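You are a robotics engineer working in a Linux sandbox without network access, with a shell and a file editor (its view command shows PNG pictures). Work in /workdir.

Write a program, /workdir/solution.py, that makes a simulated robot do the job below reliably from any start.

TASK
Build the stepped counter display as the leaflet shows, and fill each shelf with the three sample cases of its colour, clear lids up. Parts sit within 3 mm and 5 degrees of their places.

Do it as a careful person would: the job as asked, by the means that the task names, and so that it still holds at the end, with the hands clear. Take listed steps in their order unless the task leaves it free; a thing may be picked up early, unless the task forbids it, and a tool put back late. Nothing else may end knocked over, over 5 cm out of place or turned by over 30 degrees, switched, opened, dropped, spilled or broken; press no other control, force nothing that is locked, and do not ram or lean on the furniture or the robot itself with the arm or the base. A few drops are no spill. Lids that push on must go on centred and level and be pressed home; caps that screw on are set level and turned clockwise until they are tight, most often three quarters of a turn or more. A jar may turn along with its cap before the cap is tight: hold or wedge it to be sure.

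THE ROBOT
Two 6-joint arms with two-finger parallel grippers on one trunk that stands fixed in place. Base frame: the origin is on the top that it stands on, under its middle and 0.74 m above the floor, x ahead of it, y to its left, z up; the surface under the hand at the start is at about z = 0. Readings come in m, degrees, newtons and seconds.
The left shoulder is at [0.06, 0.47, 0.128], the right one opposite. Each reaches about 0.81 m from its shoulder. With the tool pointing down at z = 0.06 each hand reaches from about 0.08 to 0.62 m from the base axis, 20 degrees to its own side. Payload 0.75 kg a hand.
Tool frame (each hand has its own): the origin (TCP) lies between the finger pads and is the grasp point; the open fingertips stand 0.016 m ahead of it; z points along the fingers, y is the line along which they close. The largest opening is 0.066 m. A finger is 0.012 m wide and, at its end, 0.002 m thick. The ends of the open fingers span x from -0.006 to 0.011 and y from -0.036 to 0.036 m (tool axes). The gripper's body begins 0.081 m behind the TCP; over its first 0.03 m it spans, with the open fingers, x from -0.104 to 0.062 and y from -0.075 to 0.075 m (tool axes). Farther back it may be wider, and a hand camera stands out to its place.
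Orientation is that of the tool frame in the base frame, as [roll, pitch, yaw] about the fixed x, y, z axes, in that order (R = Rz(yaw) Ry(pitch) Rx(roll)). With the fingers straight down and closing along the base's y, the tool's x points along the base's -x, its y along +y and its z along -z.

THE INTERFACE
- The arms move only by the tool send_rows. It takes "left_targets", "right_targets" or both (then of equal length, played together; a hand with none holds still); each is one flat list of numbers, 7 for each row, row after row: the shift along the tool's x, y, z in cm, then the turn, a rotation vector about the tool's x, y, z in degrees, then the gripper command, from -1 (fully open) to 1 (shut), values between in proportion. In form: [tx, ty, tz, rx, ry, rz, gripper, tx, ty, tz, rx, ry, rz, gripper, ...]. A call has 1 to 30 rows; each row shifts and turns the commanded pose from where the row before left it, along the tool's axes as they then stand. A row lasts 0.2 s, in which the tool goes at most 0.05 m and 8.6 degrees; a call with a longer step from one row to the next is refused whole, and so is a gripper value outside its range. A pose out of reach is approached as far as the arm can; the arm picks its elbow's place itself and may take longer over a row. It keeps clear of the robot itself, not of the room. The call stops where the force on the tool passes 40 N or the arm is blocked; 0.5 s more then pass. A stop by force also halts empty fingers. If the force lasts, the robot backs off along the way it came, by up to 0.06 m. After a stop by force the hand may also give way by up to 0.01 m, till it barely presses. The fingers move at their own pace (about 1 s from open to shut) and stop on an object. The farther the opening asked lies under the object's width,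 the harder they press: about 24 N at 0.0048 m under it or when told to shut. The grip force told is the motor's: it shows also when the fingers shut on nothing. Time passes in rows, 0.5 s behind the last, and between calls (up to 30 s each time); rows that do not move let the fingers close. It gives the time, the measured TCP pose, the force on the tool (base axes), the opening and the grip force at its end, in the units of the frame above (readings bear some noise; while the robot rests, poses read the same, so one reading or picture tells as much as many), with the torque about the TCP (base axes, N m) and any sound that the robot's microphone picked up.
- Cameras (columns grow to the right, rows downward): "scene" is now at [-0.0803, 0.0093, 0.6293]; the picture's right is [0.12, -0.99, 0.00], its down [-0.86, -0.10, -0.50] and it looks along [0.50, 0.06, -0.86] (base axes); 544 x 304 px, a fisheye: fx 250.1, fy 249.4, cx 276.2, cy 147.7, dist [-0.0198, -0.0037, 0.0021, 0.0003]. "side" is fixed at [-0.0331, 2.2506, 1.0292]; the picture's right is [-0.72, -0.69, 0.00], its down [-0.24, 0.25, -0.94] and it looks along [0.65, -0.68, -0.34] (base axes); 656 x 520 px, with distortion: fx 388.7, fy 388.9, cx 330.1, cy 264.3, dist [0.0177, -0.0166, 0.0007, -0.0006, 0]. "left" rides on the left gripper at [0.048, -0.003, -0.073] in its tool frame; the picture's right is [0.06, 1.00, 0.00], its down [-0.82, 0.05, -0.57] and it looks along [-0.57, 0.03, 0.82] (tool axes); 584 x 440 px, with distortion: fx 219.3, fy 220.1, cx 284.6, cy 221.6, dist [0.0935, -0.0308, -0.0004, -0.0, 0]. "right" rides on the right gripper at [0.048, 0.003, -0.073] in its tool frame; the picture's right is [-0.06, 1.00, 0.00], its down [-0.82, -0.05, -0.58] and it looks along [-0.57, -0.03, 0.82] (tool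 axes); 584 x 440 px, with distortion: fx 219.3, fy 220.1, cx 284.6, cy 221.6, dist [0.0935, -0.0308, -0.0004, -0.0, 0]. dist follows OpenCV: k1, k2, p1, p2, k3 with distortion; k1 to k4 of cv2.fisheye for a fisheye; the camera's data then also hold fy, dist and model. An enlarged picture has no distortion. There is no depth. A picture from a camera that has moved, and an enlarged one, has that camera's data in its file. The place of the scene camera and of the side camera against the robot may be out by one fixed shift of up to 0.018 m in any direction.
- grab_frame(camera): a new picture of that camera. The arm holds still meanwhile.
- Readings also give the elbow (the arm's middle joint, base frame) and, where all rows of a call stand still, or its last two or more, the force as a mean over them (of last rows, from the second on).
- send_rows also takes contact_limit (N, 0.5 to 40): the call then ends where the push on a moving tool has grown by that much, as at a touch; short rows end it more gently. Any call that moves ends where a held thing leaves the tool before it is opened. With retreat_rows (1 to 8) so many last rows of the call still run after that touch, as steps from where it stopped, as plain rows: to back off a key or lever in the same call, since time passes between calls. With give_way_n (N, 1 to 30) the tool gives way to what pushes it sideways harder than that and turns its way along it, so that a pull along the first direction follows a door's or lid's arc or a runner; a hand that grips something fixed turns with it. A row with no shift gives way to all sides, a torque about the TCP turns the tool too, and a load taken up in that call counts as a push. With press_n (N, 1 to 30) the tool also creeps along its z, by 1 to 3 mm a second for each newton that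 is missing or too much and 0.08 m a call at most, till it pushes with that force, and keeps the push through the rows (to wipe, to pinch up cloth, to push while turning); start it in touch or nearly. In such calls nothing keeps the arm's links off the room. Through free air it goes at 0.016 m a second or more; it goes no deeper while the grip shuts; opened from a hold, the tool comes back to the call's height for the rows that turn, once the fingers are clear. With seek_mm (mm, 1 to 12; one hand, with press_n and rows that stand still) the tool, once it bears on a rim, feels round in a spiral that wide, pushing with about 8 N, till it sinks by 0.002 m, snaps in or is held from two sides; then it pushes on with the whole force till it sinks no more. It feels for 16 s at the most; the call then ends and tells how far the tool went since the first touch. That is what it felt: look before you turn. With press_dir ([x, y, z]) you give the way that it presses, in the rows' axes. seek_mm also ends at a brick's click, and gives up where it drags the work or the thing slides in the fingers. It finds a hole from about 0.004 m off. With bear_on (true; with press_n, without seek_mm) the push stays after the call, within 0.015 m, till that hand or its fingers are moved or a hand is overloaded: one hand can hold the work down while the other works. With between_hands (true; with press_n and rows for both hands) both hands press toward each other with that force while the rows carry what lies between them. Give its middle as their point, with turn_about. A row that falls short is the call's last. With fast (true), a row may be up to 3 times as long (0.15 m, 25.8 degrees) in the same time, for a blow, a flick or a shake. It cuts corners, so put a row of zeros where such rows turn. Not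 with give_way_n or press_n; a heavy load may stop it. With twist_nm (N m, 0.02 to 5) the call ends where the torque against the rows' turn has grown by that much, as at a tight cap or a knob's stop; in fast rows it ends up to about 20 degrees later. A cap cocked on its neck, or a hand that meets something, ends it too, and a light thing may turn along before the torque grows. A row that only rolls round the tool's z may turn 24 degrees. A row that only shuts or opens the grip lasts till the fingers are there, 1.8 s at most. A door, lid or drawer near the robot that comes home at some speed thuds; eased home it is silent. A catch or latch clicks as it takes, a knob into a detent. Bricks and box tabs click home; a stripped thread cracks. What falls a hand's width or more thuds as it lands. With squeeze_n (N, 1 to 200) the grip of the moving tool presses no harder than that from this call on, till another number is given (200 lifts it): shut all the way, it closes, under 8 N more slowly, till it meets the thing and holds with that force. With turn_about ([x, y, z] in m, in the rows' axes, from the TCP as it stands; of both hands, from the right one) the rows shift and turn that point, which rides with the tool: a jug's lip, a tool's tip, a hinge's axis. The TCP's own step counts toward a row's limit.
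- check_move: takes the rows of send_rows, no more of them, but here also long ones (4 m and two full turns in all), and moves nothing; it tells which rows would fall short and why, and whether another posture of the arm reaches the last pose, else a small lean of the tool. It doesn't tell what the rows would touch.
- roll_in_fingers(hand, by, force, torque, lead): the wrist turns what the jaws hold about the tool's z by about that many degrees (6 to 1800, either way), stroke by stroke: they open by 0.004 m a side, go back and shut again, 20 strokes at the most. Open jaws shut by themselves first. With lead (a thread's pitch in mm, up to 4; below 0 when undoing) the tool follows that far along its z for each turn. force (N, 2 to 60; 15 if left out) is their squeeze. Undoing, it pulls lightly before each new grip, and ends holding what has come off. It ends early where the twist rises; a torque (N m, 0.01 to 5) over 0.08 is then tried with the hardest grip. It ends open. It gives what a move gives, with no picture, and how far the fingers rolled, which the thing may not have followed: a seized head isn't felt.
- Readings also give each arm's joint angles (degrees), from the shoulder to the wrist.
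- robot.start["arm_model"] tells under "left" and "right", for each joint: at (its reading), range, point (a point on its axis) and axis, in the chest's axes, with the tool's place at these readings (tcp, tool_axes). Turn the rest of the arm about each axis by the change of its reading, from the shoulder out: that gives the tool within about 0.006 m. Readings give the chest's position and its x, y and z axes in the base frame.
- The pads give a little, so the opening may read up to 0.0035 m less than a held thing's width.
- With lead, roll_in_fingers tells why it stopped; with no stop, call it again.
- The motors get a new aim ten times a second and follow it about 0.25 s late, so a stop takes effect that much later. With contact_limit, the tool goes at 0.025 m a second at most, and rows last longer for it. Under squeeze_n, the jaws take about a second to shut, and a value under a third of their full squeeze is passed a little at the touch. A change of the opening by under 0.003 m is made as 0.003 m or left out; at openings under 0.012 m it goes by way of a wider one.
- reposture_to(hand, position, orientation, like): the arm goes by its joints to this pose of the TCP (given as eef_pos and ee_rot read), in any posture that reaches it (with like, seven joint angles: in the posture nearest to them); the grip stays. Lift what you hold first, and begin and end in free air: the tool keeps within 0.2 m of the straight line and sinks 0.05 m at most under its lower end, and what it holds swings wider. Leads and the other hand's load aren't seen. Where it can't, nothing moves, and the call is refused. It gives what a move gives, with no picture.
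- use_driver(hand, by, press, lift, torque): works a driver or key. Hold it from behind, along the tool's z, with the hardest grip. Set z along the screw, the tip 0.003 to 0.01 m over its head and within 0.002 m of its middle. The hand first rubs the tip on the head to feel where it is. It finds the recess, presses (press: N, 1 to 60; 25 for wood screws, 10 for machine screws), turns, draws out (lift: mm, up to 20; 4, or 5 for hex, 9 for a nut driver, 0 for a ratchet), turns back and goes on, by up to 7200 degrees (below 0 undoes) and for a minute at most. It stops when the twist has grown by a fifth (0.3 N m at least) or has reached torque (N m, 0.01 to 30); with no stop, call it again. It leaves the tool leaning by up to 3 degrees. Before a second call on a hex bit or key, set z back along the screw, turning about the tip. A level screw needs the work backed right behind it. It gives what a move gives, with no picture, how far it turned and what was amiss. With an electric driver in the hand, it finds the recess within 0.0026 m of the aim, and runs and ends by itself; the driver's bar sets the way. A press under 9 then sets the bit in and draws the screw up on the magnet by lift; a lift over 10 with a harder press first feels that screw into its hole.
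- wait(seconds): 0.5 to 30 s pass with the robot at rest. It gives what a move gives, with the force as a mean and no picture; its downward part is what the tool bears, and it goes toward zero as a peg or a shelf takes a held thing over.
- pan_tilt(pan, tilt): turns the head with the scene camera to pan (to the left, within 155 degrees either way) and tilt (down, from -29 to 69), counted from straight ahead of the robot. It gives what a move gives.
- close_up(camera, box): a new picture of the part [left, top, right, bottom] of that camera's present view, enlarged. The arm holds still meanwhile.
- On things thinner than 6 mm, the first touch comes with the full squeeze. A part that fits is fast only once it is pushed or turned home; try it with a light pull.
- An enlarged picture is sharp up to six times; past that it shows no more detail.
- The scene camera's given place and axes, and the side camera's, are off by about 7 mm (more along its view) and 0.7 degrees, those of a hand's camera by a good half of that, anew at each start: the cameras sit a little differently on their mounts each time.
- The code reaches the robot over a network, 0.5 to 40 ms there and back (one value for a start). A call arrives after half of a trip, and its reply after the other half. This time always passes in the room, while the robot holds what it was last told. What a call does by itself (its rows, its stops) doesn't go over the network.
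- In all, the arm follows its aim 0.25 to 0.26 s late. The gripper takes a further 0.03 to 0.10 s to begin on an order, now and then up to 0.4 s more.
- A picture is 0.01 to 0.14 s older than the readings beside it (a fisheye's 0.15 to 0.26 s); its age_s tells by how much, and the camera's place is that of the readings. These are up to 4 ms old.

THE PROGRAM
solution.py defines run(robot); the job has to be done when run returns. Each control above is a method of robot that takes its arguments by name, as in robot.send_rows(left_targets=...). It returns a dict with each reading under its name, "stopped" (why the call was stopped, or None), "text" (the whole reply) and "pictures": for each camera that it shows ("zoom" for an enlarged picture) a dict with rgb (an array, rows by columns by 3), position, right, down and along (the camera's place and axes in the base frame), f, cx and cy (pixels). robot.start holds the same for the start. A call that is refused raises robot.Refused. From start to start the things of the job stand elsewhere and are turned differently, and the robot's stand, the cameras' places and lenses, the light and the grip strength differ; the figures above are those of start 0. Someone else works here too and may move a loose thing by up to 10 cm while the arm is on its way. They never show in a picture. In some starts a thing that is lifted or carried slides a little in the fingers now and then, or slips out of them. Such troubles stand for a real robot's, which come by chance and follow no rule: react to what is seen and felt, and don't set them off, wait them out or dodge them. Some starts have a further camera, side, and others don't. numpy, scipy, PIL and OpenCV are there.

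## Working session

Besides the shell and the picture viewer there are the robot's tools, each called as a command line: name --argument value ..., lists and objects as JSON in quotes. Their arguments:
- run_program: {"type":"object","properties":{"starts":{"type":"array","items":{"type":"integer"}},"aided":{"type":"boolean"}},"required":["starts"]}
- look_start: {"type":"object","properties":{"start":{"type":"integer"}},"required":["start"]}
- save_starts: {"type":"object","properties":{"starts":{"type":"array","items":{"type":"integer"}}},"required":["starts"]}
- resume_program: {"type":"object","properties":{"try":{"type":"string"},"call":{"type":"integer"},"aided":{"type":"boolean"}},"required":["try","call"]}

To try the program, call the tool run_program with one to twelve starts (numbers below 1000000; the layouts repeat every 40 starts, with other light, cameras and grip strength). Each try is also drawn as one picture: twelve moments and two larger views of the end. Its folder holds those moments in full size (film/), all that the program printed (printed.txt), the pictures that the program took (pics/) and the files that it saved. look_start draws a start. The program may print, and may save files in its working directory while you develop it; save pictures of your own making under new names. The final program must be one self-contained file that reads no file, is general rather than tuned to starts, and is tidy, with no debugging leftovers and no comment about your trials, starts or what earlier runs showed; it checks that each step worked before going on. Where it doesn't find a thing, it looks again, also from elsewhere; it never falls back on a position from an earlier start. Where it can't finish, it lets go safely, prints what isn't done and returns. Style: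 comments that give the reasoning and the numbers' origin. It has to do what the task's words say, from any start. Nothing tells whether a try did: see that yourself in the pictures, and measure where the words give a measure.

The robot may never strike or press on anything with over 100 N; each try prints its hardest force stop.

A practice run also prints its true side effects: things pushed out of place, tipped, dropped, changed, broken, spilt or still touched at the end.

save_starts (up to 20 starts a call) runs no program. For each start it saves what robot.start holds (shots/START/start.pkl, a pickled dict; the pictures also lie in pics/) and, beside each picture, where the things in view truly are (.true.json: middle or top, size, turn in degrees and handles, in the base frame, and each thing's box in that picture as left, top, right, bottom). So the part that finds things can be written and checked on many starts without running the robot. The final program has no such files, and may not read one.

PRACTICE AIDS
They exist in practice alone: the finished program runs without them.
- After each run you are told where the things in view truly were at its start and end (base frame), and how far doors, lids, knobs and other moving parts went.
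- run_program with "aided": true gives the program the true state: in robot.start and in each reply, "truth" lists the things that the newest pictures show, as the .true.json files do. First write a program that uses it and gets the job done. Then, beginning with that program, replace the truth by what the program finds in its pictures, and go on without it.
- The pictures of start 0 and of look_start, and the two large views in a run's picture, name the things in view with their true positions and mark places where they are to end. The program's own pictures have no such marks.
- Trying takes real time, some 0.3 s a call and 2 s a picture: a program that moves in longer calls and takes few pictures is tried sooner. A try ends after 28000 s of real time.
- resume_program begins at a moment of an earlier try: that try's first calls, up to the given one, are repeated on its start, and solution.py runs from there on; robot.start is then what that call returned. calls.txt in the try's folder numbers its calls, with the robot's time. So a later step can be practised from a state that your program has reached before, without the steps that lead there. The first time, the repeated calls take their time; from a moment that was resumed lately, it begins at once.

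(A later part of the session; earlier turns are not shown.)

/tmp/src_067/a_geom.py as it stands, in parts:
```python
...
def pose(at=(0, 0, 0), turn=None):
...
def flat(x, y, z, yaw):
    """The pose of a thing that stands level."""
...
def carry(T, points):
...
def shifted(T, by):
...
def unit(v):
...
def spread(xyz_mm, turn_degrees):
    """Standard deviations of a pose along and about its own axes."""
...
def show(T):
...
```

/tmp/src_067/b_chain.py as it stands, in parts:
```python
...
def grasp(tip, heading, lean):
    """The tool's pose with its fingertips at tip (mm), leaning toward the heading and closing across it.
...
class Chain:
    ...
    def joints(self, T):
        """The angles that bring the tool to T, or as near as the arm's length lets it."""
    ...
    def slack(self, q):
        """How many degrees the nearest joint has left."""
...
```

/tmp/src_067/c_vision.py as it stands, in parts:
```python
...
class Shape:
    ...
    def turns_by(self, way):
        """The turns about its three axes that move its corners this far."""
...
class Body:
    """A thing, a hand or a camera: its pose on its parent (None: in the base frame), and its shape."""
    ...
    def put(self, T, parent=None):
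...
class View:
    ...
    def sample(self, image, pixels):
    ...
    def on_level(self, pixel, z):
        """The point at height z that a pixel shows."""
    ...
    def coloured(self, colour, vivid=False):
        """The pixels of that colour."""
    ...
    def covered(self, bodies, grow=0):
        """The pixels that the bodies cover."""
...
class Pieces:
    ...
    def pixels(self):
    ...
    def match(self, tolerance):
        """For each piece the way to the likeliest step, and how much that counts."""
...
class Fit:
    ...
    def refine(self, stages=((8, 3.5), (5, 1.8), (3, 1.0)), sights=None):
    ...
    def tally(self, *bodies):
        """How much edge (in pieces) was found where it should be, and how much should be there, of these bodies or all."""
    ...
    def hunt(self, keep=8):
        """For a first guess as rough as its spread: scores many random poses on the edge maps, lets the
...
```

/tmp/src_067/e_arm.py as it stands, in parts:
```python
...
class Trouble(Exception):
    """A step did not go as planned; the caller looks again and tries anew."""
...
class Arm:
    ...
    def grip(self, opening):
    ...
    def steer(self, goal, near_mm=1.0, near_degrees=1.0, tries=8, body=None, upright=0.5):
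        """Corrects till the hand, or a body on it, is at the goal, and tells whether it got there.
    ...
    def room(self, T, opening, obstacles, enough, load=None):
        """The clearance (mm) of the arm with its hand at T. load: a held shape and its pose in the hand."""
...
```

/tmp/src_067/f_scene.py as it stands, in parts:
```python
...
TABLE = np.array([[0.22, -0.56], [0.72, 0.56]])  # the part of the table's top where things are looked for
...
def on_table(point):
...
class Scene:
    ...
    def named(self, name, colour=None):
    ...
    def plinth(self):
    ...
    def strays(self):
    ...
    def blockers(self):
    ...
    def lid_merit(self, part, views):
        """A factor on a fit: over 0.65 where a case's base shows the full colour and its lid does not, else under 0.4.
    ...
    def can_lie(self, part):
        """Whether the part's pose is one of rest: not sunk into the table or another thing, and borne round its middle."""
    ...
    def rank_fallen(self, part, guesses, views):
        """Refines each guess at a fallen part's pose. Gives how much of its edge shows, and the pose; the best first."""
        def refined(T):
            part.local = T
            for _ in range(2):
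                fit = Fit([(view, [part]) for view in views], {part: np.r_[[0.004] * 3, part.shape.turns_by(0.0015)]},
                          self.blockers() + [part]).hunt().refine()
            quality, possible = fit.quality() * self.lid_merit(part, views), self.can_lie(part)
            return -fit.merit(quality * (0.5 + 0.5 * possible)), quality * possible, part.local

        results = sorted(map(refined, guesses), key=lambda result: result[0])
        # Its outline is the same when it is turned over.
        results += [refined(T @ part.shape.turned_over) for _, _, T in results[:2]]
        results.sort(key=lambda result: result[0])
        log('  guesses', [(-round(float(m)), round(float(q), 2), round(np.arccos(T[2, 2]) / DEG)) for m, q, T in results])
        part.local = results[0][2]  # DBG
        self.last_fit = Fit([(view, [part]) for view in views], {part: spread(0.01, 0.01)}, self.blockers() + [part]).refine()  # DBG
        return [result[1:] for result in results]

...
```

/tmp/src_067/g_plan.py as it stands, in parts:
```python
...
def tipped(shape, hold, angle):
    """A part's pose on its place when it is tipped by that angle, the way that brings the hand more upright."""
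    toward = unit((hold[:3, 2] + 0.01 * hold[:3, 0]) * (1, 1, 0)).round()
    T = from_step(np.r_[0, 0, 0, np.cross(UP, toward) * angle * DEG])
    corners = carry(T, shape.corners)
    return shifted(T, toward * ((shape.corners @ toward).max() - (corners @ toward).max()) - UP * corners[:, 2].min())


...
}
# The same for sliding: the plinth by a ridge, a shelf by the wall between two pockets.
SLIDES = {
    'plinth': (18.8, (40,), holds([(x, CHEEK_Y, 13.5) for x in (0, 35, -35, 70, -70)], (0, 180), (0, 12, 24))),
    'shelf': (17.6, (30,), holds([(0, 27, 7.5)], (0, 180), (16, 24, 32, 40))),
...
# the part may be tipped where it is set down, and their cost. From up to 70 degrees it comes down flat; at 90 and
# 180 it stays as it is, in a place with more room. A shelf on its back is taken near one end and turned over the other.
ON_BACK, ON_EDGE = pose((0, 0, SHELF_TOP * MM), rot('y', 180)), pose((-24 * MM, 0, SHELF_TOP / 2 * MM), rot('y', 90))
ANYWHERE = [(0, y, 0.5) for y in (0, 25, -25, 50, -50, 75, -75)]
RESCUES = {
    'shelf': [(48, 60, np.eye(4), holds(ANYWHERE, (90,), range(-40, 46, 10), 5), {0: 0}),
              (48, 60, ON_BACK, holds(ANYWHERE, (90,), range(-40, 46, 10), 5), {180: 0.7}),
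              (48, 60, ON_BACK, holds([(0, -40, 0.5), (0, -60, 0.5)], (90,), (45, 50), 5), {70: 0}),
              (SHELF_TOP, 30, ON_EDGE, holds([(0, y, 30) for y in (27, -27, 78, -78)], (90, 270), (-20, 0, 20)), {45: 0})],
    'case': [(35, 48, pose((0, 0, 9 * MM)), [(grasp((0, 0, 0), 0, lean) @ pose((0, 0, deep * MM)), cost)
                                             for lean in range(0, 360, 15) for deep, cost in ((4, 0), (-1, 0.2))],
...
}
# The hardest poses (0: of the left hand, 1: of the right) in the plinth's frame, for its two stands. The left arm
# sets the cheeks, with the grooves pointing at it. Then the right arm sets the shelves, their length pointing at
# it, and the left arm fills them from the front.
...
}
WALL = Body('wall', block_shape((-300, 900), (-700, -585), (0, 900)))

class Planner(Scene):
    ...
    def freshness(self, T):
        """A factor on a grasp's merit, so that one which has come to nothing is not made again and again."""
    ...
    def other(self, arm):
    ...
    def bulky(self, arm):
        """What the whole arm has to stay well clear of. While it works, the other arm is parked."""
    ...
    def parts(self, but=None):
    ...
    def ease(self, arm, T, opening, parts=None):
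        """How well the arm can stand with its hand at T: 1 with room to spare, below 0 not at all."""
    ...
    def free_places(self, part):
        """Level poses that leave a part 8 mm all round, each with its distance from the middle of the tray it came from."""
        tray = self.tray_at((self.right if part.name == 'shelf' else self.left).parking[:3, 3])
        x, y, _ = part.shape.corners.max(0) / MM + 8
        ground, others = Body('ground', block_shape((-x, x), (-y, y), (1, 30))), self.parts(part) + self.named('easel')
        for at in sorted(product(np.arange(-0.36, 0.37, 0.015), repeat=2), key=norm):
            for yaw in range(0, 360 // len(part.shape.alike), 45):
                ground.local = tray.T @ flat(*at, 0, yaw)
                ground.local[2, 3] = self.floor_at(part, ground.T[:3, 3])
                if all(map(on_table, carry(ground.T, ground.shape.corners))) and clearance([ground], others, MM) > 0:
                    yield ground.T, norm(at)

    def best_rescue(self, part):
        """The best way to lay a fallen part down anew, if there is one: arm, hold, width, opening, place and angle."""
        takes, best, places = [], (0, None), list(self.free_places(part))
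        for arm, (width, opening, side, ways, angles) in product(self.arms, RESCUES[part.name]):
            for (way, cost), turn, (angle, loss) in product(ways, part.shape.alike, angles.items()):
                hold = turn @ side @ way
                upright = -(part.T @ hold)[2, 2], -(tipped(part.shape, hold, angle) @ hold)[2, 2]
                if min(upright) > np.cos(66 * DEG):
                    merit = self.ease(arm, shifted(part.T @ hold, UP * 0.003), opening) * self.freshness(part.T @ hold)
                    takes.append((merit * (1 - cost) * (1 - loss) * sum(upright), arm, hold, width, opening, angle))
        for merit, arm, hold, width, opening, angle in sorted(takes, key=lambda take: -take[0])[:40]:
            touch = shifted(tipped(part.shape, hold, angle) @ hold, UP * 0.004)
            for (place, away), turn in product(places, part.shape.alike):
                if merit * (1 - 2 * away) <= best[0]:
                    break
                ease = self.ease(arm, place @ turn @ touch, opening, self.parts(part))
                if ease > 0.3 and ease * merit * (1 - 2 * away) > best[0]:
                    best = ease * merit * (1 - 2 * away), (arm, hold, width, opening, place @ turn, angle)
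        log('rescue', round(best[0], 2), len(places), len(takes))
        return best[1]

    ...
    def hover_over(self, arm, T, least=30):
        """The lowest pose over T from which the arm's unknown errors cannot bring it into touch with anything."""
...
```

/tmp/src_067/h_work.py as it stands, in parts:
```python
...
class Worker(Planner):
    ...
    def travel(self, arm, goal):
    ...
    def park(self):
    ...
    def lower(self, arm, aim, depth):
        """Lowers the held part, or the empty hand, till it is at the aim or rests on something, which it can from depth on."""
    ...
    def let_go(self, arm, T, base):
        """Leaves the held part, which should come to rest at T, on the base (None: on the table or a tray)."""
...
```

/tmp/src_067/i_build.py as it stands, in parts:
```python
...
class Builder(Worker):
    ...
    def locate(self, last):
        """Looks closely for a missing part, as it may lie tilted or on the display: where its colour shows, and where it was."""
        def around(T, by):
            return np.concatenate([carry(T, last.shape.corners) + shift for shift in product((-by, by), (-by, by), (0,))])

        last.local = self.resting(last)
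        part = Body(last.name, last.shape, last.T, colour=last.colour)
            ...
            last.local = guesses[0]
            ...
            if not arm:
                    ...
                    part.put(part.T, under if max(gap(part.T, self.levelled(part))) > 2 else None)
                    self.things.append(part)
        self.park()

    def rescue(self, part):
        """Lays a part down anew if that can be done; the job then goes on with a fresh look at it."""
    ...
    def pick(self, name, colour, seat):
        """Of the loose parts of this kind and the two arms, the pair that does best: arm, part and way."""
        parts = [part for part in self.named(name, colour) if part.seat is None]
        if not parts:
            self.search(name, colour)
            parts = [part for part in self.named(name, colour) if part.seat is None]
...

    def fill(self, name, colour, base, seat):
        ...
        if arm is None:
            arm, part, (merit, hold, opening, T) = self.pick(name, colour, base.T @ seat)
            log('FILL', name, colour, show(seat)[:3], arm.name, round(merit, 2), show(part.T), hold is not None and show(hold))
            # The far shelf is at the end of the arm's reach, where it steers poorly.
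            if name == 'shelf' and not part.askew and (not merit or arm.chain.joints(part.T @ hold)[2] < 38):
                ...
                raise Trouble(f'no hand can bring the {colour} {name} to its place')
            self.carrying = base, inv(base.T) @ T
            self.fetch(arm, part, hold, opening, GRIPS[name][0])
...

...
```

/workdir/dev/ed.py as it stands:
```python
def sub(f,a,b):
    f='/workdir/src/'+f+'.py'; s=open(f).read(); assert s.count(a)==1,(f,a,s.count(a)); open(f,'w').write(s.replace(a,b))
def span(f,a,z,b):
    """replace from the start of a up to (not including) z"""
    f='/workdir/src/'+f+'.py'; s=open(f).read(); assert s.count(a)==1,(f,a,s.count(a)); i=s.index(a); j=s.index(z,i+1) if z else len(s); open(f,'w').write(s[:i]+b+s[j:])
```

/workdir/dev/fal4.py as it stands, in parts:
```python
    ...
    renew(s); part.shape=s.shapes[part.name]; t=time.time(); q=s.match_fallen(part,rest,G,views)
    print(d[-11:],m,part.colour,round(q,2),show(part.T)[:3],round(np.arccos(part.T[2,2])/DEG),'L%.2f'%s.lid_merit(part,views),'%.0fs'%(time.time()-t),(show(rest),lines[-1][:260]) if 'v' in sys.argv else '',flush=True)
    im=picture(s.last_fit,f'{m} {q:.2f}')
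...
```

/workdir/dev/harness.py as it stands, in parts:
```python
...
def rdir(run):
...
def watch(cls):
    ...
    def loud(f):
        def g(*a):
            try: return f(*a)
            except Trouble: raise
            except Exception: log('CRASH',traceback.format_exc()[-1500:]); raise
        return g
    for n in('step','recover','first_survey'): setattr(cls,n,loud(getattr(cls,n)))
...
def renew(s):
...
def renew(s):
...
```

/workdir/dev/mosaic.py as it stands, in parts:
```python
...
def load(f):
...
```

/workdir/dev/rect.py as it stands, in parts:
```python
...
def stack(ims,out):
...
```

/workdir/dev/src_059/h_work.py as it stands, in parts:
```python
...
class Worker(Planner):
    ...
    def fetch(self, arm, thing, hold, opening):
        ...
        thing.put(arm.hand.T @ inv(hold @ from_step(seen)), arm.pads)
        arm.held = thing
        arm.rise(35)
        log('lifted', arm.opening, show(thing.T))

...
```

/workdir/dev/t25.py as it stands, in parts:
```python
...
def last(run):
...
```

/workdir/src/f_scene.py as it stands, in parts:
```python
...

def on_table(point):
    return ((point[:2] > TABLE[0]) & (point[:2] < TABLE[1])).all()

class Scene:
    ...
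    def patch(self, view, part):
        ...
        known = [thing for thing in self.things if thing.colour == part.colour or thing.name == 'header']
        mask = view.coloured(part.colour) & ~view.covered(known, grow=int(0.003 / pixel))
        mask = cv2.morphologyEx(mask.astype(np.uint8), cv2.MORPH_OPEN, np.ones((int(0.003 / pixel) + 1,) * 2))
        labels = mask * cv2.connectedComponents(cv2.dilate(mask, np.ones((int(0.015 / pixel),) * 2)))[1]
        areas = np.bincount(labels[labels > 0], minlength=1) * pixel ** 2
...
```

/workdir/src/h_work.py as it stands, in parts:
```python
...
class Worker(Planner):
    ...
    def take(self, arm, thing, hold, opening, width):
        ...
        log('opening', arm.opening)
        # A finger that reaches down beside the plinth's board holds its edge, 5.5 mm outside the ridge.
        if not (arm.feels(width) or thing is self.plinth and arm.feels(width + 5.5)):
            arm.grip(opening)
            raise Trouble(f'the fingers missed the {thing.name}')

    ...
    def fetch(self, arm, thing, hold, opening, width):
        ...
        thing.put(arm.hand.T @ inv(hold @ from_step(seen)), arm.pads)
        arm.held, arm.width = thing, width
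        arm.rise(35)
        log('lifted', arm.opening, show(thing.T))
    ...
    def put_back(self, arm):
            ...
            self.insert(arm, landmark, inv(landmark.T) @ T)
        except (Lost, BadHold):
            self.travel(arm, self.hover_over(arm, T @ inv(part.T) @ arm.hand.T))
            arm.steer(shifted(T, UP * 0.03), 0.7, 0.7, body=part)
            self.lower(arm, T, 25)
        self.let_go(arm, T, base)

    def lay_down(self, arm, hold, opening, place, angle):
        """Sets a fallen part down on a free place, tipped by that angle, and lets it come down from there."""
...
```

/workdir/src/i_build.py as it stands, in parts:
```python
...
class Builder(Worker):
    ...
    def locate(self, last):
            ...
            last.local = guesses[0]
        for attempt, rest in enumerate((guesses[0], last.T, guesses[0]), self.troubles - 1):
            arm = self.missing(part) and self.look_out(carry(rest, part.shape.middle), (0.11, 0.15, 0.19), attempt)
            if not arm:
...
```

View /workdir/dev/v/t.png

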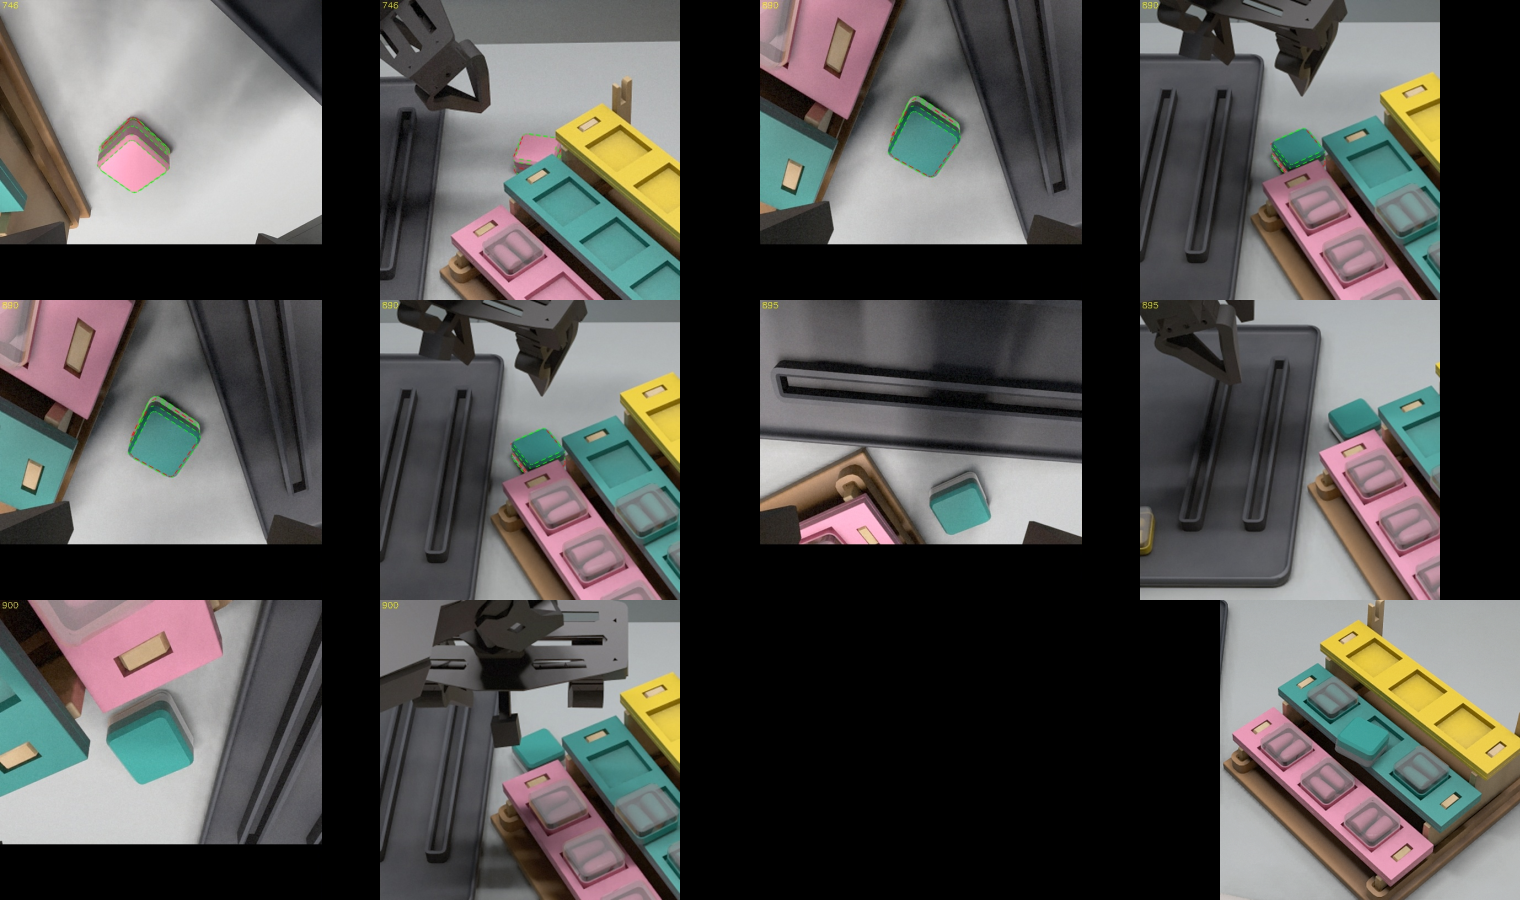

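```bash
cd /workdir/dev; cat > e2.py <<'E'
from ed import *
sub('f_scene',"""        mask = view.coloured(part.colour) & ~view.covered(known, grow=int(0.003 / pixel))
""","""        mask = view.coloured(part.colour) & ~view.covered(known, grow=int(0.003 / pixel))
        mask &= on_table(view.on_level(np.stack(np.meshgrid(*map(np.arange, view.size)), -1), 0.02))
""")
sub('f_scene',"    return ((point[:2] > TABLE[0]) & (point[:2] < TABLE[1])).all()","    return ((points[..., :2] > TABLE[0]) & (points[..., :2] < TABLE[1])).all(-1)")
sub('f_scene',"def on_table(point):","def on_table(points):")
sub('g_plan',"all(map(on_table, carry(ground.T, ground.shape.corners)))","on_table(carry(ground.T, ground.shape.corners)).all()")
sub('i_build',"""                    self.things.append(part)
        self.park()""","""                    self.things.append(part)
                    self.fallen = None if last is self.fallen else self.fallen
                    break
        self.park()""")
sub('i_build',"""            arm, part, (merit, hold, opening, T) = self.pick(name, colour, base.T @ seat)
""","""            arm, part, (merit, hold, opening, T) = self.pick(name, colour, base.T @ seat)
            turned = merit and inv(base.T) @ T
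""")
sub('i_build',"self.carrying = base, inv(base.T) @ T","self.carrying = base, turned")
sub('i_build',"        if not parts:\n            self.search","        if not parts or self.strays():  # a lost part may lie in the way\n            self.search")
E
python3 e2.py; cat > t1.py <<'E'
from harness import *
import g_plan
from i_build import *
g_plan.log=print
for run,k in(('67:105',16),('67:103',20)):
    s,_=pickle.load(open(f'{rdir(run)}/state_{k}.pkl','rb')); renew(s); s.fallen=None
    part=[t for t in s.things if t.name=='case' and t.seat is None and t.T[1,3]<0.12][0]; print(show(part.T),show(s.plinth.T))
    if part.T[2,2]>0: part.put(part.T@part.shape.turned_over,s.plinth)
    w,o,side,ways,ang=RESCUES['case'][0]
    for arm in s.arms:
      for turn in part.shape.alike:
        for way,cost in ways[::2]:
            T=part.T@turn@side@way
            if -T[2,2]>0.4:
                T=shifted(T,UP*.003); sl=arm.chain.slack(arm.chain.joints(T))
                if sl>0: print(arm.name,T[:3,2].round(1),T[:3,0].round(1),round(sl),round(carry(T,arm.hand.shape.corners)[:,2].min(),2),round(arm.room(T,o,s.bulky(arm),28)),[(t.name,round(r,1)) for t in s.parts() if (r:=arm.room(T,o,[t],5))<5])
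E
python3 t1.py
```

```text
[569.0, 39.2, 17.7, 140.5, 111.7, -0.6] [429.4, -27.1, -0.3, 0.0, -0.0, 130.0]
left [ 0.8 -0.2 -0.5] [ 0.5 -0.1  0.9] 17 -0.03 28 [('plinth', np.float64(-15.5)), ('shelf', np.float64(-3.1)), ('shelf', np.float64(-19.6)), ('cheek', np.float64(-12.5)), ('shelf', np.float64(-12.5)), ('case', np.float64(-20.9))]
left [ 0.7 -0.2 -0.7] [ 0.7 -0.2  0.7] 16 0.01 28 [('plinth', np.float64(1.3)), ('shelf', np.float64(-11.7)), ('shelf', np.float64(-19.9)), ('cheek', np.float64(-9.3)), ('shelf', np.float64(-9.6)), ('case', np.float64(-20.4))]
left [ 0.5 -0.1 -0.9] [ 0.8 -0.2  0.5] 8 0.05 28 [('shelf', np.float64(-9.6)), ('cheek', np.float64(-10.3)), ('shelf', np.float64(-3.9)), ('case', np.float64(-2.3))]
left [ 0.5 -0.1 -0.9] [-0.8  0.2 -0.5] 5 0.06 28 [('shelf', np.float64(-9.6)), ('cheek', np.float64(-10.3)), ('shelf', np.float64(-4.8))]
left [ 0.7 -0.2 -0.7] [-0.7  0.2 -0.7] 16 0.03 28 [('plinth', np.float64(3.1)), ('shelf', np.float64(-11.7)), ('shelf', np.float64(-7.4)), ('cheek', np.float64(-9.9)), ('shelf', np.float64(-9.6)), ('case', np.float64(-3.0))]
left [ 0.8 -0.2 -0.5] [-0.5  0.1 -0.9] 17 0.0 28 [('plinth', np.float64(-8.7)), ('shelf', np.float64(-5.3)), ('shelf', np.float64(-16.8)), ('cheek', np.float64(-12.5)), ('shelf', np.float64(-11.7)), ('case', np.float64(-19.9))]
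right [ 0.2  0.8 -0.5] [0.1 0.5 0.9] 10 -0.03 28 [('plinth', np.float64(-6.4)), ('shelf', np.float64(-8.2)), ('cheek', np.float64(-10.3)), ('shelf', np.float64(3.1))]
right [ 0.2  0.7 -0.7] [0.2 0.7 0.7] 7 0.01 24 [('plinth', np.float64(1.6)), ('shelf', np.float64(-12.3)), ('cheek', np.float64(-16.3)), ('shelf', np.float64(-3.2))]
right [ 0.2  0.7 -0.7] [-0.2 -0.7 -0.7] 6 0.03 21 [('plinth', np.float64(3.0)), ('shelf', np.float64(-12.3)), ('cheek', np.float64(-16.3)), ('shelf', np.float64(-3.2))]
right [ 0.2  0.8 -0.5] [-0.1 -0.5 -0.9] 10 0.01 28 [('plinth', np.float64(-4.2)), ('shelf', np.float64(-10.4)), ('cheek', np.float64(-10.3)), ('shelf', np.float64(2.2))]
[525.9, 73.3, 0.0, 0.0, 0.0, 34.0] [420.2, -27.2, 0.0, 0.0, 0.0, 120.4]
left [ 0.6  0.4 -0.7] [-0.6 -0.4 -0.7] 1 0.03 28 [('shelf', np.float64(-11.6)), ('shelf', np.float64(-8.7)), ('cheek', np.float64(-8.3)), ('shelf', np.float64(-9.8)), ('case', np.float64(-8.2)), ('case', np.float64(0.7))]
left [ 0.1 -0.2 -1. ] [-0.5  0.8 -0.3] 14 0.08 28 [('shelf', np.float64(-1.6)), ('cheek', np.float64(4.7)), ('shelf', np.float64(-6.9))]
left [ 0.3 -0.4 -0.9] [-0.5  0.7 -0.5] 25 0.06 28 [('shelf', np.float64(-5.1)), ('cheek', np.float64(2.0)), ('shelf', np.float64(1.5))]
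left [ 0.4 -0.6 -0.7] [-0.4  0.6 -0.7] 9 0.03 28 [('plinth', np.float64(2.8)), ('shelf', np.float64(-9.7)), ('cheek', np.float64(0.7))]
left [ 0.5 -0.7 -0.5] [-0.3  0.4 -0.9] 10 0.01 28 [('plinth', np.float64(-2.9)), ('shelf', np.float64(-10.3)), ('holder', np.float64(-0.7)), ('cheek', np.float64(-3.7)), ('holder', np.float64(-7.0)), ('tray', np.float64(1.2))]
left [ 0.6  0.4 -0.7] [0.6 0.4 0.7] 1 0.01 28 [('plinth', np.float64(3.7)), ('shelf', np.float64(-12.3)), ('shelf', np.float64(-13.3)), ('cheek', np.float64(-9.0)), ('shelf', np.float64(-20.9)), ('case', np.float64(-3.4)), ('case', np.float64(-6.4)), ('case', np.float64(-8.2))]
left [ 0.5 -0.7 -0.5] [ 0.3 -0.4  0.9] 11 -0.03 28 [('plinth', np.float64(-4.2)), ('shelf', np.float64(-10.3)), ('holder', np.float64(-20.1)), ('cheek', np.float64(-3.7)), ('holder', np.float64(0.4)), ('tray', np.float64(-0.5)), ('case', np.float64(-0.4))]
left [ 0.4 -0.6 -0.7] [ 0.4 -0.6  0.7] 8 0.01 28 [('plinth', np.float64(2.2)), ('shelf', np.float64(-10.2)), ('holder', np.float64(-1.9)), ('cheek', np.float64(-1.1)), ('tray', np.float64(4.9))]
left [ 0.3 -0.4 -0.9] [ 0.5 -0.7  0.5] 22 0.05 28 [('shelf', np.float64(-5.1)), ('cheek', np.float64(2.1)), ('shelf', np.float64(3.6))]
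left [ 0.1 -0.2 -1. ] [ 0.5 -0.8  0.3] 12 0.09 28 [('shelf', np.float64(-1.6)), ('cheek', np.float64(4.5)), ('shelf', np.float64(-6.9))]
right [ 0.6  0.4 -0.7] [-0.6 -0.4 -0.7] 6 0.03 -18 [('shelf', np.float64(-11.6)), ('shelf', np.float64(-8.7)), ('cheek', np.float64(-8.3)), ('shelf', np.float64(-9.8)), ('case', np.float64(-8.2)), ('case', np.float64(0.7))]
right [ 0.7  0.5 -0.5] [-0.4 -0.3 -0.9] 6 0.01 -5 [('plinth', np.float64(-3.8)), ('shelf', np.float64(-8.8)), ('shelf', np.float64(-14.4)), ('cheek', np.float64(-10.2)), ('shelf', np.float64(-19.2)), ('case', np.float64(-11.3)), ('case', np.float64(-8.2))]
right [ 0.7  0.5 -0.5] [0.4 0.3 0.9] 5 -0.03 -5 [('plinth', np.float64(-6.1)), ('shelf', np.float64(-7.5)), ('shelf', np.float64(-14.4)), ('cheek', np.float64(-10.2)), ('shelf', np.float64(-19.2)), ('case', np.float64(-1.6)), ('case', np.float64(-12.5)), ('case', np.float64(-10.4))]
right [ 0.6  0.4 -0.7] [0.6 0.4 0.7] 8 0.01 -17 [('plinth', np.float64(3.7)), ('shelf', np.float64(-12.3)), ('shelf', np.float64(-13.3)), ('cheek', np.float64(-9.0)), ('shelf', np.float64(-20.9)), ('case', np.float64(-3.4)), ('case', np.float64(-6.4)), ('case', np.float64(-8.2))]
```

```bash
cd /workdir/dev; cat > t1.py <<'E'
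from harness import *
import g_plan
from i_build import *
g_plan.log=print
for run,k in(('67:105',16),('67:103',20),('66:64',-1)):
    if k<0:
        s,part,*_=pickle.load(open(f'{rdir(run)}/match583.pkl','rb')); renew(s); part.local=pose((.306,.154,.018))@pose(-part.shape.middle); s.things.append(part)
    else:
        s,_=pickle.load(open(f'{rdir(run)}/state_{k}.pkl','rb')); renew(s)
        part=[t for t in s.things if t.name=='case' and t.seat is None and t.T[1,3]<0.12][0]
    s.fallen=None; mid=carry(part.T,part.shape.middle); print(run,mid); out=[]
    for arm,head,lean,side,deep in product(s.arms,range(0,360,15),range(0,61,10),(0,-15,15,-30,30),(4,-1)):
        T=grasp(mid/MM,head,lean); T=T@pose(TIP)@pose(turn=rot('x',side))@pose(-TIP)@pose((0,0,deep*MM)); T=shifted(T,UP*.003)
        e=s.ease(arm,T,54,s.parts(part))
        if e>0: out.append((round(float(e),2),arm.name[0],head,lean,side,deep))
    for side in(0,15,30): print(side,sorted([o for o in out if abs(o[4])==side])[::-1][:5])
E
python3 t1.py; grep -n "def grasp" -A8 ../src/*.py
```

```text
67:105 [0.57 0.04 0.01]
0 [(0.83, 'l', 285, 50, 0, -1), (0.78, 'l', 285, 50, 0, 4), (0.65, 'l', 285, 40, 0, -1), (0.59, 'l', 285, 40, 0, 4), (0.39, 'l', 300, 50, 0, -1)]
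15 [(1.0, 'l', 315, 50, 15, 4), (1.0, 'l', 315, 50, 15, -1), (0.96, 'l', 270, 50, -15, -1), (0.9, 'l', 270, 50, -15, 4), (0.88, 'l', 315, 40, 15, -1)]
30 [(0.88, 'l', 330, 40, 30, -1), (0.83, 'l', 345, 30, 30, -1), (0.83, 'l', 330, 40, 30, 4), (0.83, 'l', 240, 20, -30, -1), (0.82, 'l', 240, 30, -30, -1)]
67:103 [0.53 0.07 0.01]
0 [(1.0, 'l', 270, 50, 0, 4), (1.0, 'l', 270, 50, 0, -1), (1.0, 'l', 270, 40, 0, 4), (1.0, 'l', 270, 40, 0, -1), (0.96, 'l', 270, 30, 0, -1)]
15 [(1.0, 'l', 300, 40, 15, -1), (1.0, 'l', 300, 30, 15, -1), (1.0, 'l', 255, 40, -15, -1), (1.0, 'l', 240, 20, -15, -1), (1.0, 'l', 30, 10, 15, 4)]
30 [(0.32, 'l', 225, 10, -30, -1), (0.29, 'l', 225, 0, -30, -1), (0.29, 'l', 45, 0, 30, -1), (0.15, 'l', 30, 20, 30, -1), (0.11, 'l', 240, 30, -30, -1)]
66:64 [0.31 0.15 0.02]
0 [(0.08, 'l', 180, 60, 0, -1), (0.04, 'l', 180, 50, 0, -1), (0.04, 'l', 165, 50, 0, -1)]
15 [(0.1, 'l', 195, 50, 15, -1), (0.1, 'l', 150, 50, -15, -1), (0.04, 'l', 195, 40, 15, -1), (0.04, 'l', 150, 40, -15, -1), (0.03, 'l', 165, 60, -15, -1)]
30 [(0.06, 'l', 210, 30, 30, -1), (0.0, 'l', 135, 50, -30, -1)]
../src/b_chain.py:10:def grasp(tip, heading, lean):
../src/b_chain.py-11-    """The tool's pose with its fingertips at tip (mm), leaning toward the heading and closing across it.
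../src/b_chain.py-12-
../src/b_chain.py-13-    With a positive lean the hand's camera hangs under the fingers, with a negative one it stands above them.
../src/b_chain.py-14-    """
../src/b_chain.py-15-    turn = rot('z', heading) @ rot('y', -lean) @ DOWN
../src/b_chain.py-16-    return pose(np.array(tip) * MM - turn @ TIP, turn)
../src/b_chain.py-17-
../src/b_chain.py-18-
```

```bash
cd /workdir/dev; cat > e2.py <<'E'
from ed import *
sub('g_plan',"    toward = unit((hold[:3, 2] + 0.01 * hold[:3, 0]) * (1, 1, 0)).round()\n","    toward = unit((hold[:3, 2] + 0.01 * hold[:3, 0]) * (1, 1, 0))\n")
sub('g_plan',"# The same for sliding: the plinth by a ridge, a shelf by the wall between two pockets.\n","# The same for sliding: a shelf by the wall between two pockets, the plinth by a ridge. A finger that reaches down\n# beside its board holds the board's edge, which makes a second width.\n")
sub('g_plan',"'plinth': (18.8, (40,),","'plinth': ((18.8, 24.3), (40,),")
sub('g_plan',"""# 180 it stays as it is, in a place with more room. A shelf on its back is taken near one end and turned over the other.
""","""# 180 it stays as it is, in a place with more room. A shelf on its back is taken near one end and turned over the other.
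# In a tight spot a case is taken aslant, and may stay so in the fingers.
""")
span('g_plan',"    'case': [(35, 48, pose(","}\n# The hardest poses","""    'case': [(width, opening, flat(0, 0, 9 * MM, aslant), ALL_ROUND, {0: 0, 20: 0.1, 40: 0.2, 90: 0.6, 180: 0.85})
             for width, opening, aslant in [(35, 48, 0)] + [((35, 40, 45), 56, aslant) for aslant in (-36, -18, 18, 36)]],
""")
sub('g_plan',"RESCUES = {\n","""ALL_ROUND = [(grasp((0, 0, 0), 0, lean) @ pose((0, 0, deep * MM)), cost)
             for lean in range(0, 360, 15) for deep, cost in ((4, 0), (-1, 0.2))]
RESCUES = {
""")
span('g_plan',"        takes, best, places = [], (0, None)","        for merit, arm, hold, width, opening, angle in sorted","""        takes, best, places = [], (0, None), list(self.free_places(part))
        for arm, (width, opening, side, ways, angles) in product(self.arms, RESCUES[part.name]):
            for (way, cost), turn in product(ways, part.shape.alike):
                hold = turn @ side @ way
                taking = shifted(part.T @ hold, UP * 0.003)
                merit = -taking[2, 2] > FLATTEST and self.ease(arm, taking, opening) * self.freshness(taking) * (1 - cost)
                for angle, loss in angles.items():
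                    upright = -(tipped(part.shape, hold, angle) @ hold)[2, 2]
                    if merit > 0 and upright > FLATTEST:
                        takes.append((merit * (1 - loss) * (upright - taking[2, 2]) / np.size(width),
                                      arm, hold, width, opening, angle))
""")
sub('g_plan',"WALL = Body(","FLATTEST = np.cos(66 * DEG)  # at a greater lean the gripper's body meets the table\nWALL = Body(")
span('h_work',"        # A finger that reaches down beside the plinth's board","            arm.grip(opening)\n            raise Trouble(f'the fingers missed","""        arm.width = next(filter(arm.feels, np.ravel(width)), None)
        if not arm.width:
""")
sub('h_work',"        arm.held, arm.width = thing, width\n","        arm.held = thing\n")
sub('h_work',"""        except (Lost, BadHold):
            self.travel(arm, self.hover_over(arm, T @ inv(part.T) @ arm.hand.T))
""","""        except Trouble:
            self.travel(arm, self.hover_over(arm, T @ inv(part.T) @ arm.hand.T))
""")
E
python3 e2.py; cat > t1.py <<'E'
from harness import *
import g_plan,time
from i_build import *
g_plan.log=print
for run,k in(('67:105',16),('67:103',20),('66:61',15),('66:61',17),('66:63',25)):
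    s,_=pickle.load(open(f'{rdir(run)}/state_{k}.pkl','rb')); renew(s); s.fallen=None
    P=[t for t in s.things if t.name=='case' and t.seat is None and (t.T[1,3]<0.12 or t.askew)]
    if not P: continue
    part=P[0]; t=time.time(); p=s.best_rescue(part)
    print(show(part.T),p and (p[0].name,show(p[1]),p[2:4],show(p[4]),p[5]),'%.0fs'%(time.time()-t),flush=True)
E
python3 t1.py
```

```text
rescue 0.16 916 20
[569.0, 39.2, 17.7, 140.5, 111.7, -0.6] ('left', [4.3, -3.1, -2.7, -14.1, -43.5, -34.1], ((35, 40, 45), 56), [531.4, 304.6, 4.0, 0.0, -0.0, -89.5], 90) 3s
rescue 0.52 1011 114
[525.9, 73.3, 0.0, 0.0, 0.0, 34.0] ('left', [5.8, 8.0, 17.1, 69.1, -135.6, 18.5], ((35, 40, 45), 56), [509.3, 262.5, 4.0, 0.0, 0.0, -0.3], 0) 3s
rescue 1.83 943 961
[417.6, 90.2, 125.0, 0.0, 0.3, 38.1] ('left', [4.5, 0.0, 21.0, 0.0, 180.0, 0.0], (35, 48), [562.7, 272.5, 4.0, -0.0, -0.0, -0.6], 0) 3s
rescue 1.78 1059 456
[502.0, 39.5, 136.5, 6.8, -0.5, 24.7] ('left', [0.0, 2.1, 21.6, 110.4, 110.4, -29.6], (35, 48), [543.0, 271.1, 4.0, -0.0, -0.0, -1.0], 0) 3s
```

```bash
cd /workdir/dev; cat > e2.py <<'E'
from ed import *
span('h_work',"        except Trouble:\n            self.travel(arm, self.hover_over(arm, T @ inv","        self.let_go(arm, T, base)\n\n    def lay_down","""        except Trouble:
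            self.travel(arm, self.hover_over(arm, T @ inv(part.T) @ arm.hand.T, 50))
            with suppress(Trouble):  # a stop by force: the part rests on something
                arm.steer(shifted(T, UP * 0.045), 0.7, 0.7, 4, body=part)
                self.lower(arm, T, 25)
""")
sub('i_build',"""        for attempt, rest in enumerate((guesses[0], last.T, guesses[0]), self.troubles - 1):
""","""        # On the shelf of its own colour a case makes no patch, so later attempts look there too.
        spots = [last.T, guesses[0]] + [shelf.T @ flat(0, y * MM, SHELF_TOP * MM, 0) for y in POCKETS
                                        for shelf in self.named('shelf', part.colour) if part.name == 'case']
        spots = [guesses[0]] + [spots[(2 * self.troubles - back) % len(spots)] for back in (2, 1)]
        for attempt, rest in enumerate(spots, self.troubles - 1):
""")
span('f_scene',"        def refined(T):","        results = sorted(map(refined","""        def refined(T):
            part.local = T
            for _ in range(2):
                fit = Fit([(view, [part]) for view in views], {part: np.r_[[0.004] * 3, part.shape.turns_by(0.0015)]},
                          self.blockers() + [part]).hunt().refine()
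            # Edges of other things that show where the part would hide them tell against it.
            (found, expected), covered = fit.tally(), {view: np.uint8(view.covered([part], 2)) for view in views}
            against = sum(p.view.sample(covered[p.view], p.pixels()[None])[0] @ p.match(1.0)[1] for p in known)
            quality = max(found - 0.5 * against, 0) / (expected + 3) * self.lid_merit(part, views)
            possible = self.can_lie(part)
            log('   r', round(found), round(against), round(expected), round(np.arccos(part.T[2, 2]) / DEG))
            return -fit.merit(quality * (0.5 + 0.5 * possible)), quality * possible, part.local

        known = Fit([(view, self.things) for view in views], {view.camera: spread(0.5, 0.1) for view in views},
                    self.blockers()).refine().pieces
""")
E
python3 e2.py; sed -i "s/(show(rest),lines\[-1\]\[:260\])/(lines[-1][:100],sorted({tuple(map(int,l.split()[1:])) for l in lines if l.startswith('   r')})[::-1][:3],lines.clear())/" fal4.py; python3 fal4.py a v 66:63 609 697 837 927 1099 1444 67:107 487 67:103 722 > /tmp/l1.txt 2>&1 & python3 fal4.py b v 66:61 940 1173 1265 66:64 583 67:101 all > /tmp/l2.txt 2>&1; wait; cat /tmp/l1.txt /tmp/l2.txt
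```

```text
066_start63 609 pink 0.43 [458.8, 67.8, 43.2] 1 L0.95 33s ('  guesses [(25, 0.43, 1), (24, 0.43, 1), (22, 0.42, 0), (22, 0.42, 0), (22, 0.41, 0), (22, 0.41, 0),', [(91, 28, 167, 1), (87, 27, 159, 1), (86, 29, 160, 0)], None)
066_start63 697 pink 0.36 [364.2, -6.1, 35.6] 4 L0.99 34s ('  guesses [(17, 0.36, 4), (17, 0.36, 4), (17, 0.35, 0), (17, 0.36, 4), (17, 0.35, 4), (16, 0.35, 5),', [(80, 49, 154, 0), (80, 43, 156, 3), (80, 43, 155, 4)], None)
066_start63 837 teal 0.48 [429.7, -2.7, 65.1] 0 L0.87 35s ('  guesses [(33, 0.48, 0), (33, 0.48, 0), (32, 0.49, 1), (10, 0.29, 33), (9, 0.15, 179), (8, 0.15, 17', [(99, 26, 151, 0), (99, 25, 151, 1), (90, 71, 194, 62)], None)
066_start63 927 teal 0.56 [542.9, 186.5, 12.3] 33 L0.98 31s ('  guesses [(36, 0.56, 33), (35, 0.55, 33), (35, 0.55, 33), (35, 0.55, 33), (35, 0.55, 33), (35, 0.55', [(94, 11, 153, 33), (93, 11, 153, 33), (77, 5, 104, 147)], None)
066_start63 1099 yellow 0.66 [497.4, 170.3, 21.1] 90 L0.98 31s ('  guesses [(31, 0.66, 90), (30, 0.64, 90), (12, 0.33, 60), (10, 0.37, 112), (8, 0.36, 113), (6, 0.17', [(70, 1, 108, 89), (69, 1, 100, 90), (67, 2, 97, 90)], None)
066_start63 1444 yellow 0.48 [530.5, 96.1, 17.8] 90 L0.76 33s ('  guesses [(20, 0.48, 90), (20, 0.48, 90), (14, 0.44, 114), (14, 0.44, 66), (7, 0.15, 88), (7, 0.3, ', [(70, 5, 133, 88), (69, 5, 133, 88), (58, 5, 85, 90)], None)
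67_start107 487 pink 0.46 [386.0, -30.9, 43.1] 0 L0.97 37s ('  guesses [(29, 0.46, 0), (28, 0.46, 0), (28, 0.46, 0), (28, 0.47, 0), (24, 0.47, 1), (24, 0.45, 8),', [(97, 24, 172, 0), (96, 24, 172, 0), (96, 24, 171, 1)], None)
67_start103 722 pink 0.62 [397.5, 96.1, 5.6] 18 L0.98 33s ('  guesses [(51, 0.62, 18), (50, 0.62, 18), (50, 0.62, 18), (50, 0.62, 18), (50, 0.62, 18), (50, 0.62', [(116, 12, 170, 18), (115, 12, 170, 18), (91, 9, 175, 6)], None)
066_start61 940 pink 0.5 [519.4, 182.4, 14.4] 35 L1.00 28s ('  guesses [(26, 0.5, 35), (17, 0.49, 35), (16, 0.49, 35), (8, 0.24, 159), (6, 0.25, 16), (5, 0.26, 1', [(83, 13, 151, 35), (82, 13, 150, 35), (82, 12, 150, 35)], None)
066_start61 1173 teal 0.43 [418.9, -15.5, 60.7] 21 L0.80 34s ('  guesses [(32, 0.43, 21), (32, 0.43, 21), (32, 0.43, 21), (32, 0.43, 21), (32, 0.43, 21), (32, 0.43', [(110, 29, 176, 21), (79, 30, 107, 159), (55, 45, 109, 114)], None)
066_start61 1265 teal 0.22 [474.4, -0.7, 71.1] 115 L0.93 34s ('  guesses [(6, 0.22, 115), (6, 0.21, 116), (2, 0.09, 172), (2, 0.0, 11), (2, 0.0, 11), (1, 0.0, 178)', [(64, 86, 146, 11), (50, 52, 99, 115), (49, 51, 101, 116)], None)
066_start64 583 pink 0.62 [299.8, 161.9, 13.2] 58 L0.99 26s ('  guesses [(38, 0.62, 58), (15, 0.42, 95), (11, 0.36, 43), (9, 0.34, 99), (9, 0.28, 81), (8, 0.41, 1', [(87, 7, 130, 58), (69, 7, 104, 119), (63, 7, 106, 62)], None)
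67_start101 514 pink 0.58 [456.5, 131.8, 16.4] 1 L0.99 30s ('  guesses [(40, 0.58, 1), (40, 0.58, 1), (40, 0.58, 1), (40, 0.58, 1), (39, 0.58, 1), (38, 0.57, 1),', [(101, 6, 162, 1), (100, 6, 162, 1), (99, 6, 162, 1)], None)
67_start101 600 pink 0.59 [510.2, 92.5, 17.3] 90 L0.92 31s ('  guesses [(32, 0.59, 90), (32, 0.58, 90), (16, 0.35, 76), (9, 0.24, 38), (8, 0.3, 79), (7, 0.14, 87', [(79, 24, 199, 38), (79, 4, 118, 90), (78, 4, 118, 90)], None)
67_start101 652 pink 0.63 [537.2, 291.3, 4.2] 2 L0.94 26s ('  guesses [(46, 0.63, 2), (46, 0.63, 2), (46, 0.63, 2), (46, 0.63, 2), (46, 0.63, 2), (46, 0.63, 2),', [(103, 0, 151, 2), (89, 0, 146, 8), (72, 0, 98, 174)], None)
67_start101 740 pink 0.64 [421.3, 142.5, 22.7] 93 L0.99 30s ('  guesses [(31, 0.64, 93), (30, 0.64, 90), (8, 0.0, 65), (7, 0.0, 64), (5, 0.0, 174), (5, 0.0, 132),', [(77, 1, 126, 88), (77, 0, 126, 88), (69, 2, 181, 5)], None)
67_start101 792 pink 0.63 [536.3, 285.4, 3.7] 1 L0.93 26s ('  guesses [(46, 0.63, 1), (46, 0.63, 1), (46, 0.63, 1), (46, 0.63, 1), (46, 0.63, 1), (46, 0.63, 1),', [(103, 0, 150, 1), (90, 0, 147, 8), (81, 0, 149, 43)], None)
67_start101 880 teal 0.5 [471.5, 103.3, 10.6] 11 L0.96 24s ('  guesses [(27, 0.5, 11), (27, 0.5, 11), (27, 0.5, 11), (27, 0.5, 11), (27, 0.5, 11), (26, 0.5, 11),', [(87, 7, 159, 11), (86, 7, 157, 11), (86, 7, 156, 11)], None)
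67_start101 965 teal 0.7 [463.1, 116.9, 31.5] 162 L1.00 25s ('  guesses [(45, 0.7, 162), (45, 0.7, 162), (44, 0.7, 162), (44, 0.69, 162), (40, 0.7, 162), (7, 0.2,', [(88, 8, 117, 162), (87, 8, 117, 162), (84, 9, 169, 18)], None)
67_start101 1022 teal 0.61 [544.4, 282.0, 22.1] 96 L0.98 24s ('  guesses [(25, 0.61, 96), (25, 0.61, 96), (25, 0.62, 96), (13, 0.41, 113), (10, 0.22, 66), (10, 0.2', [(70, 0, 122, 66), (69, 0, 122, 66), (62, 22, 169, 39)], None)
```

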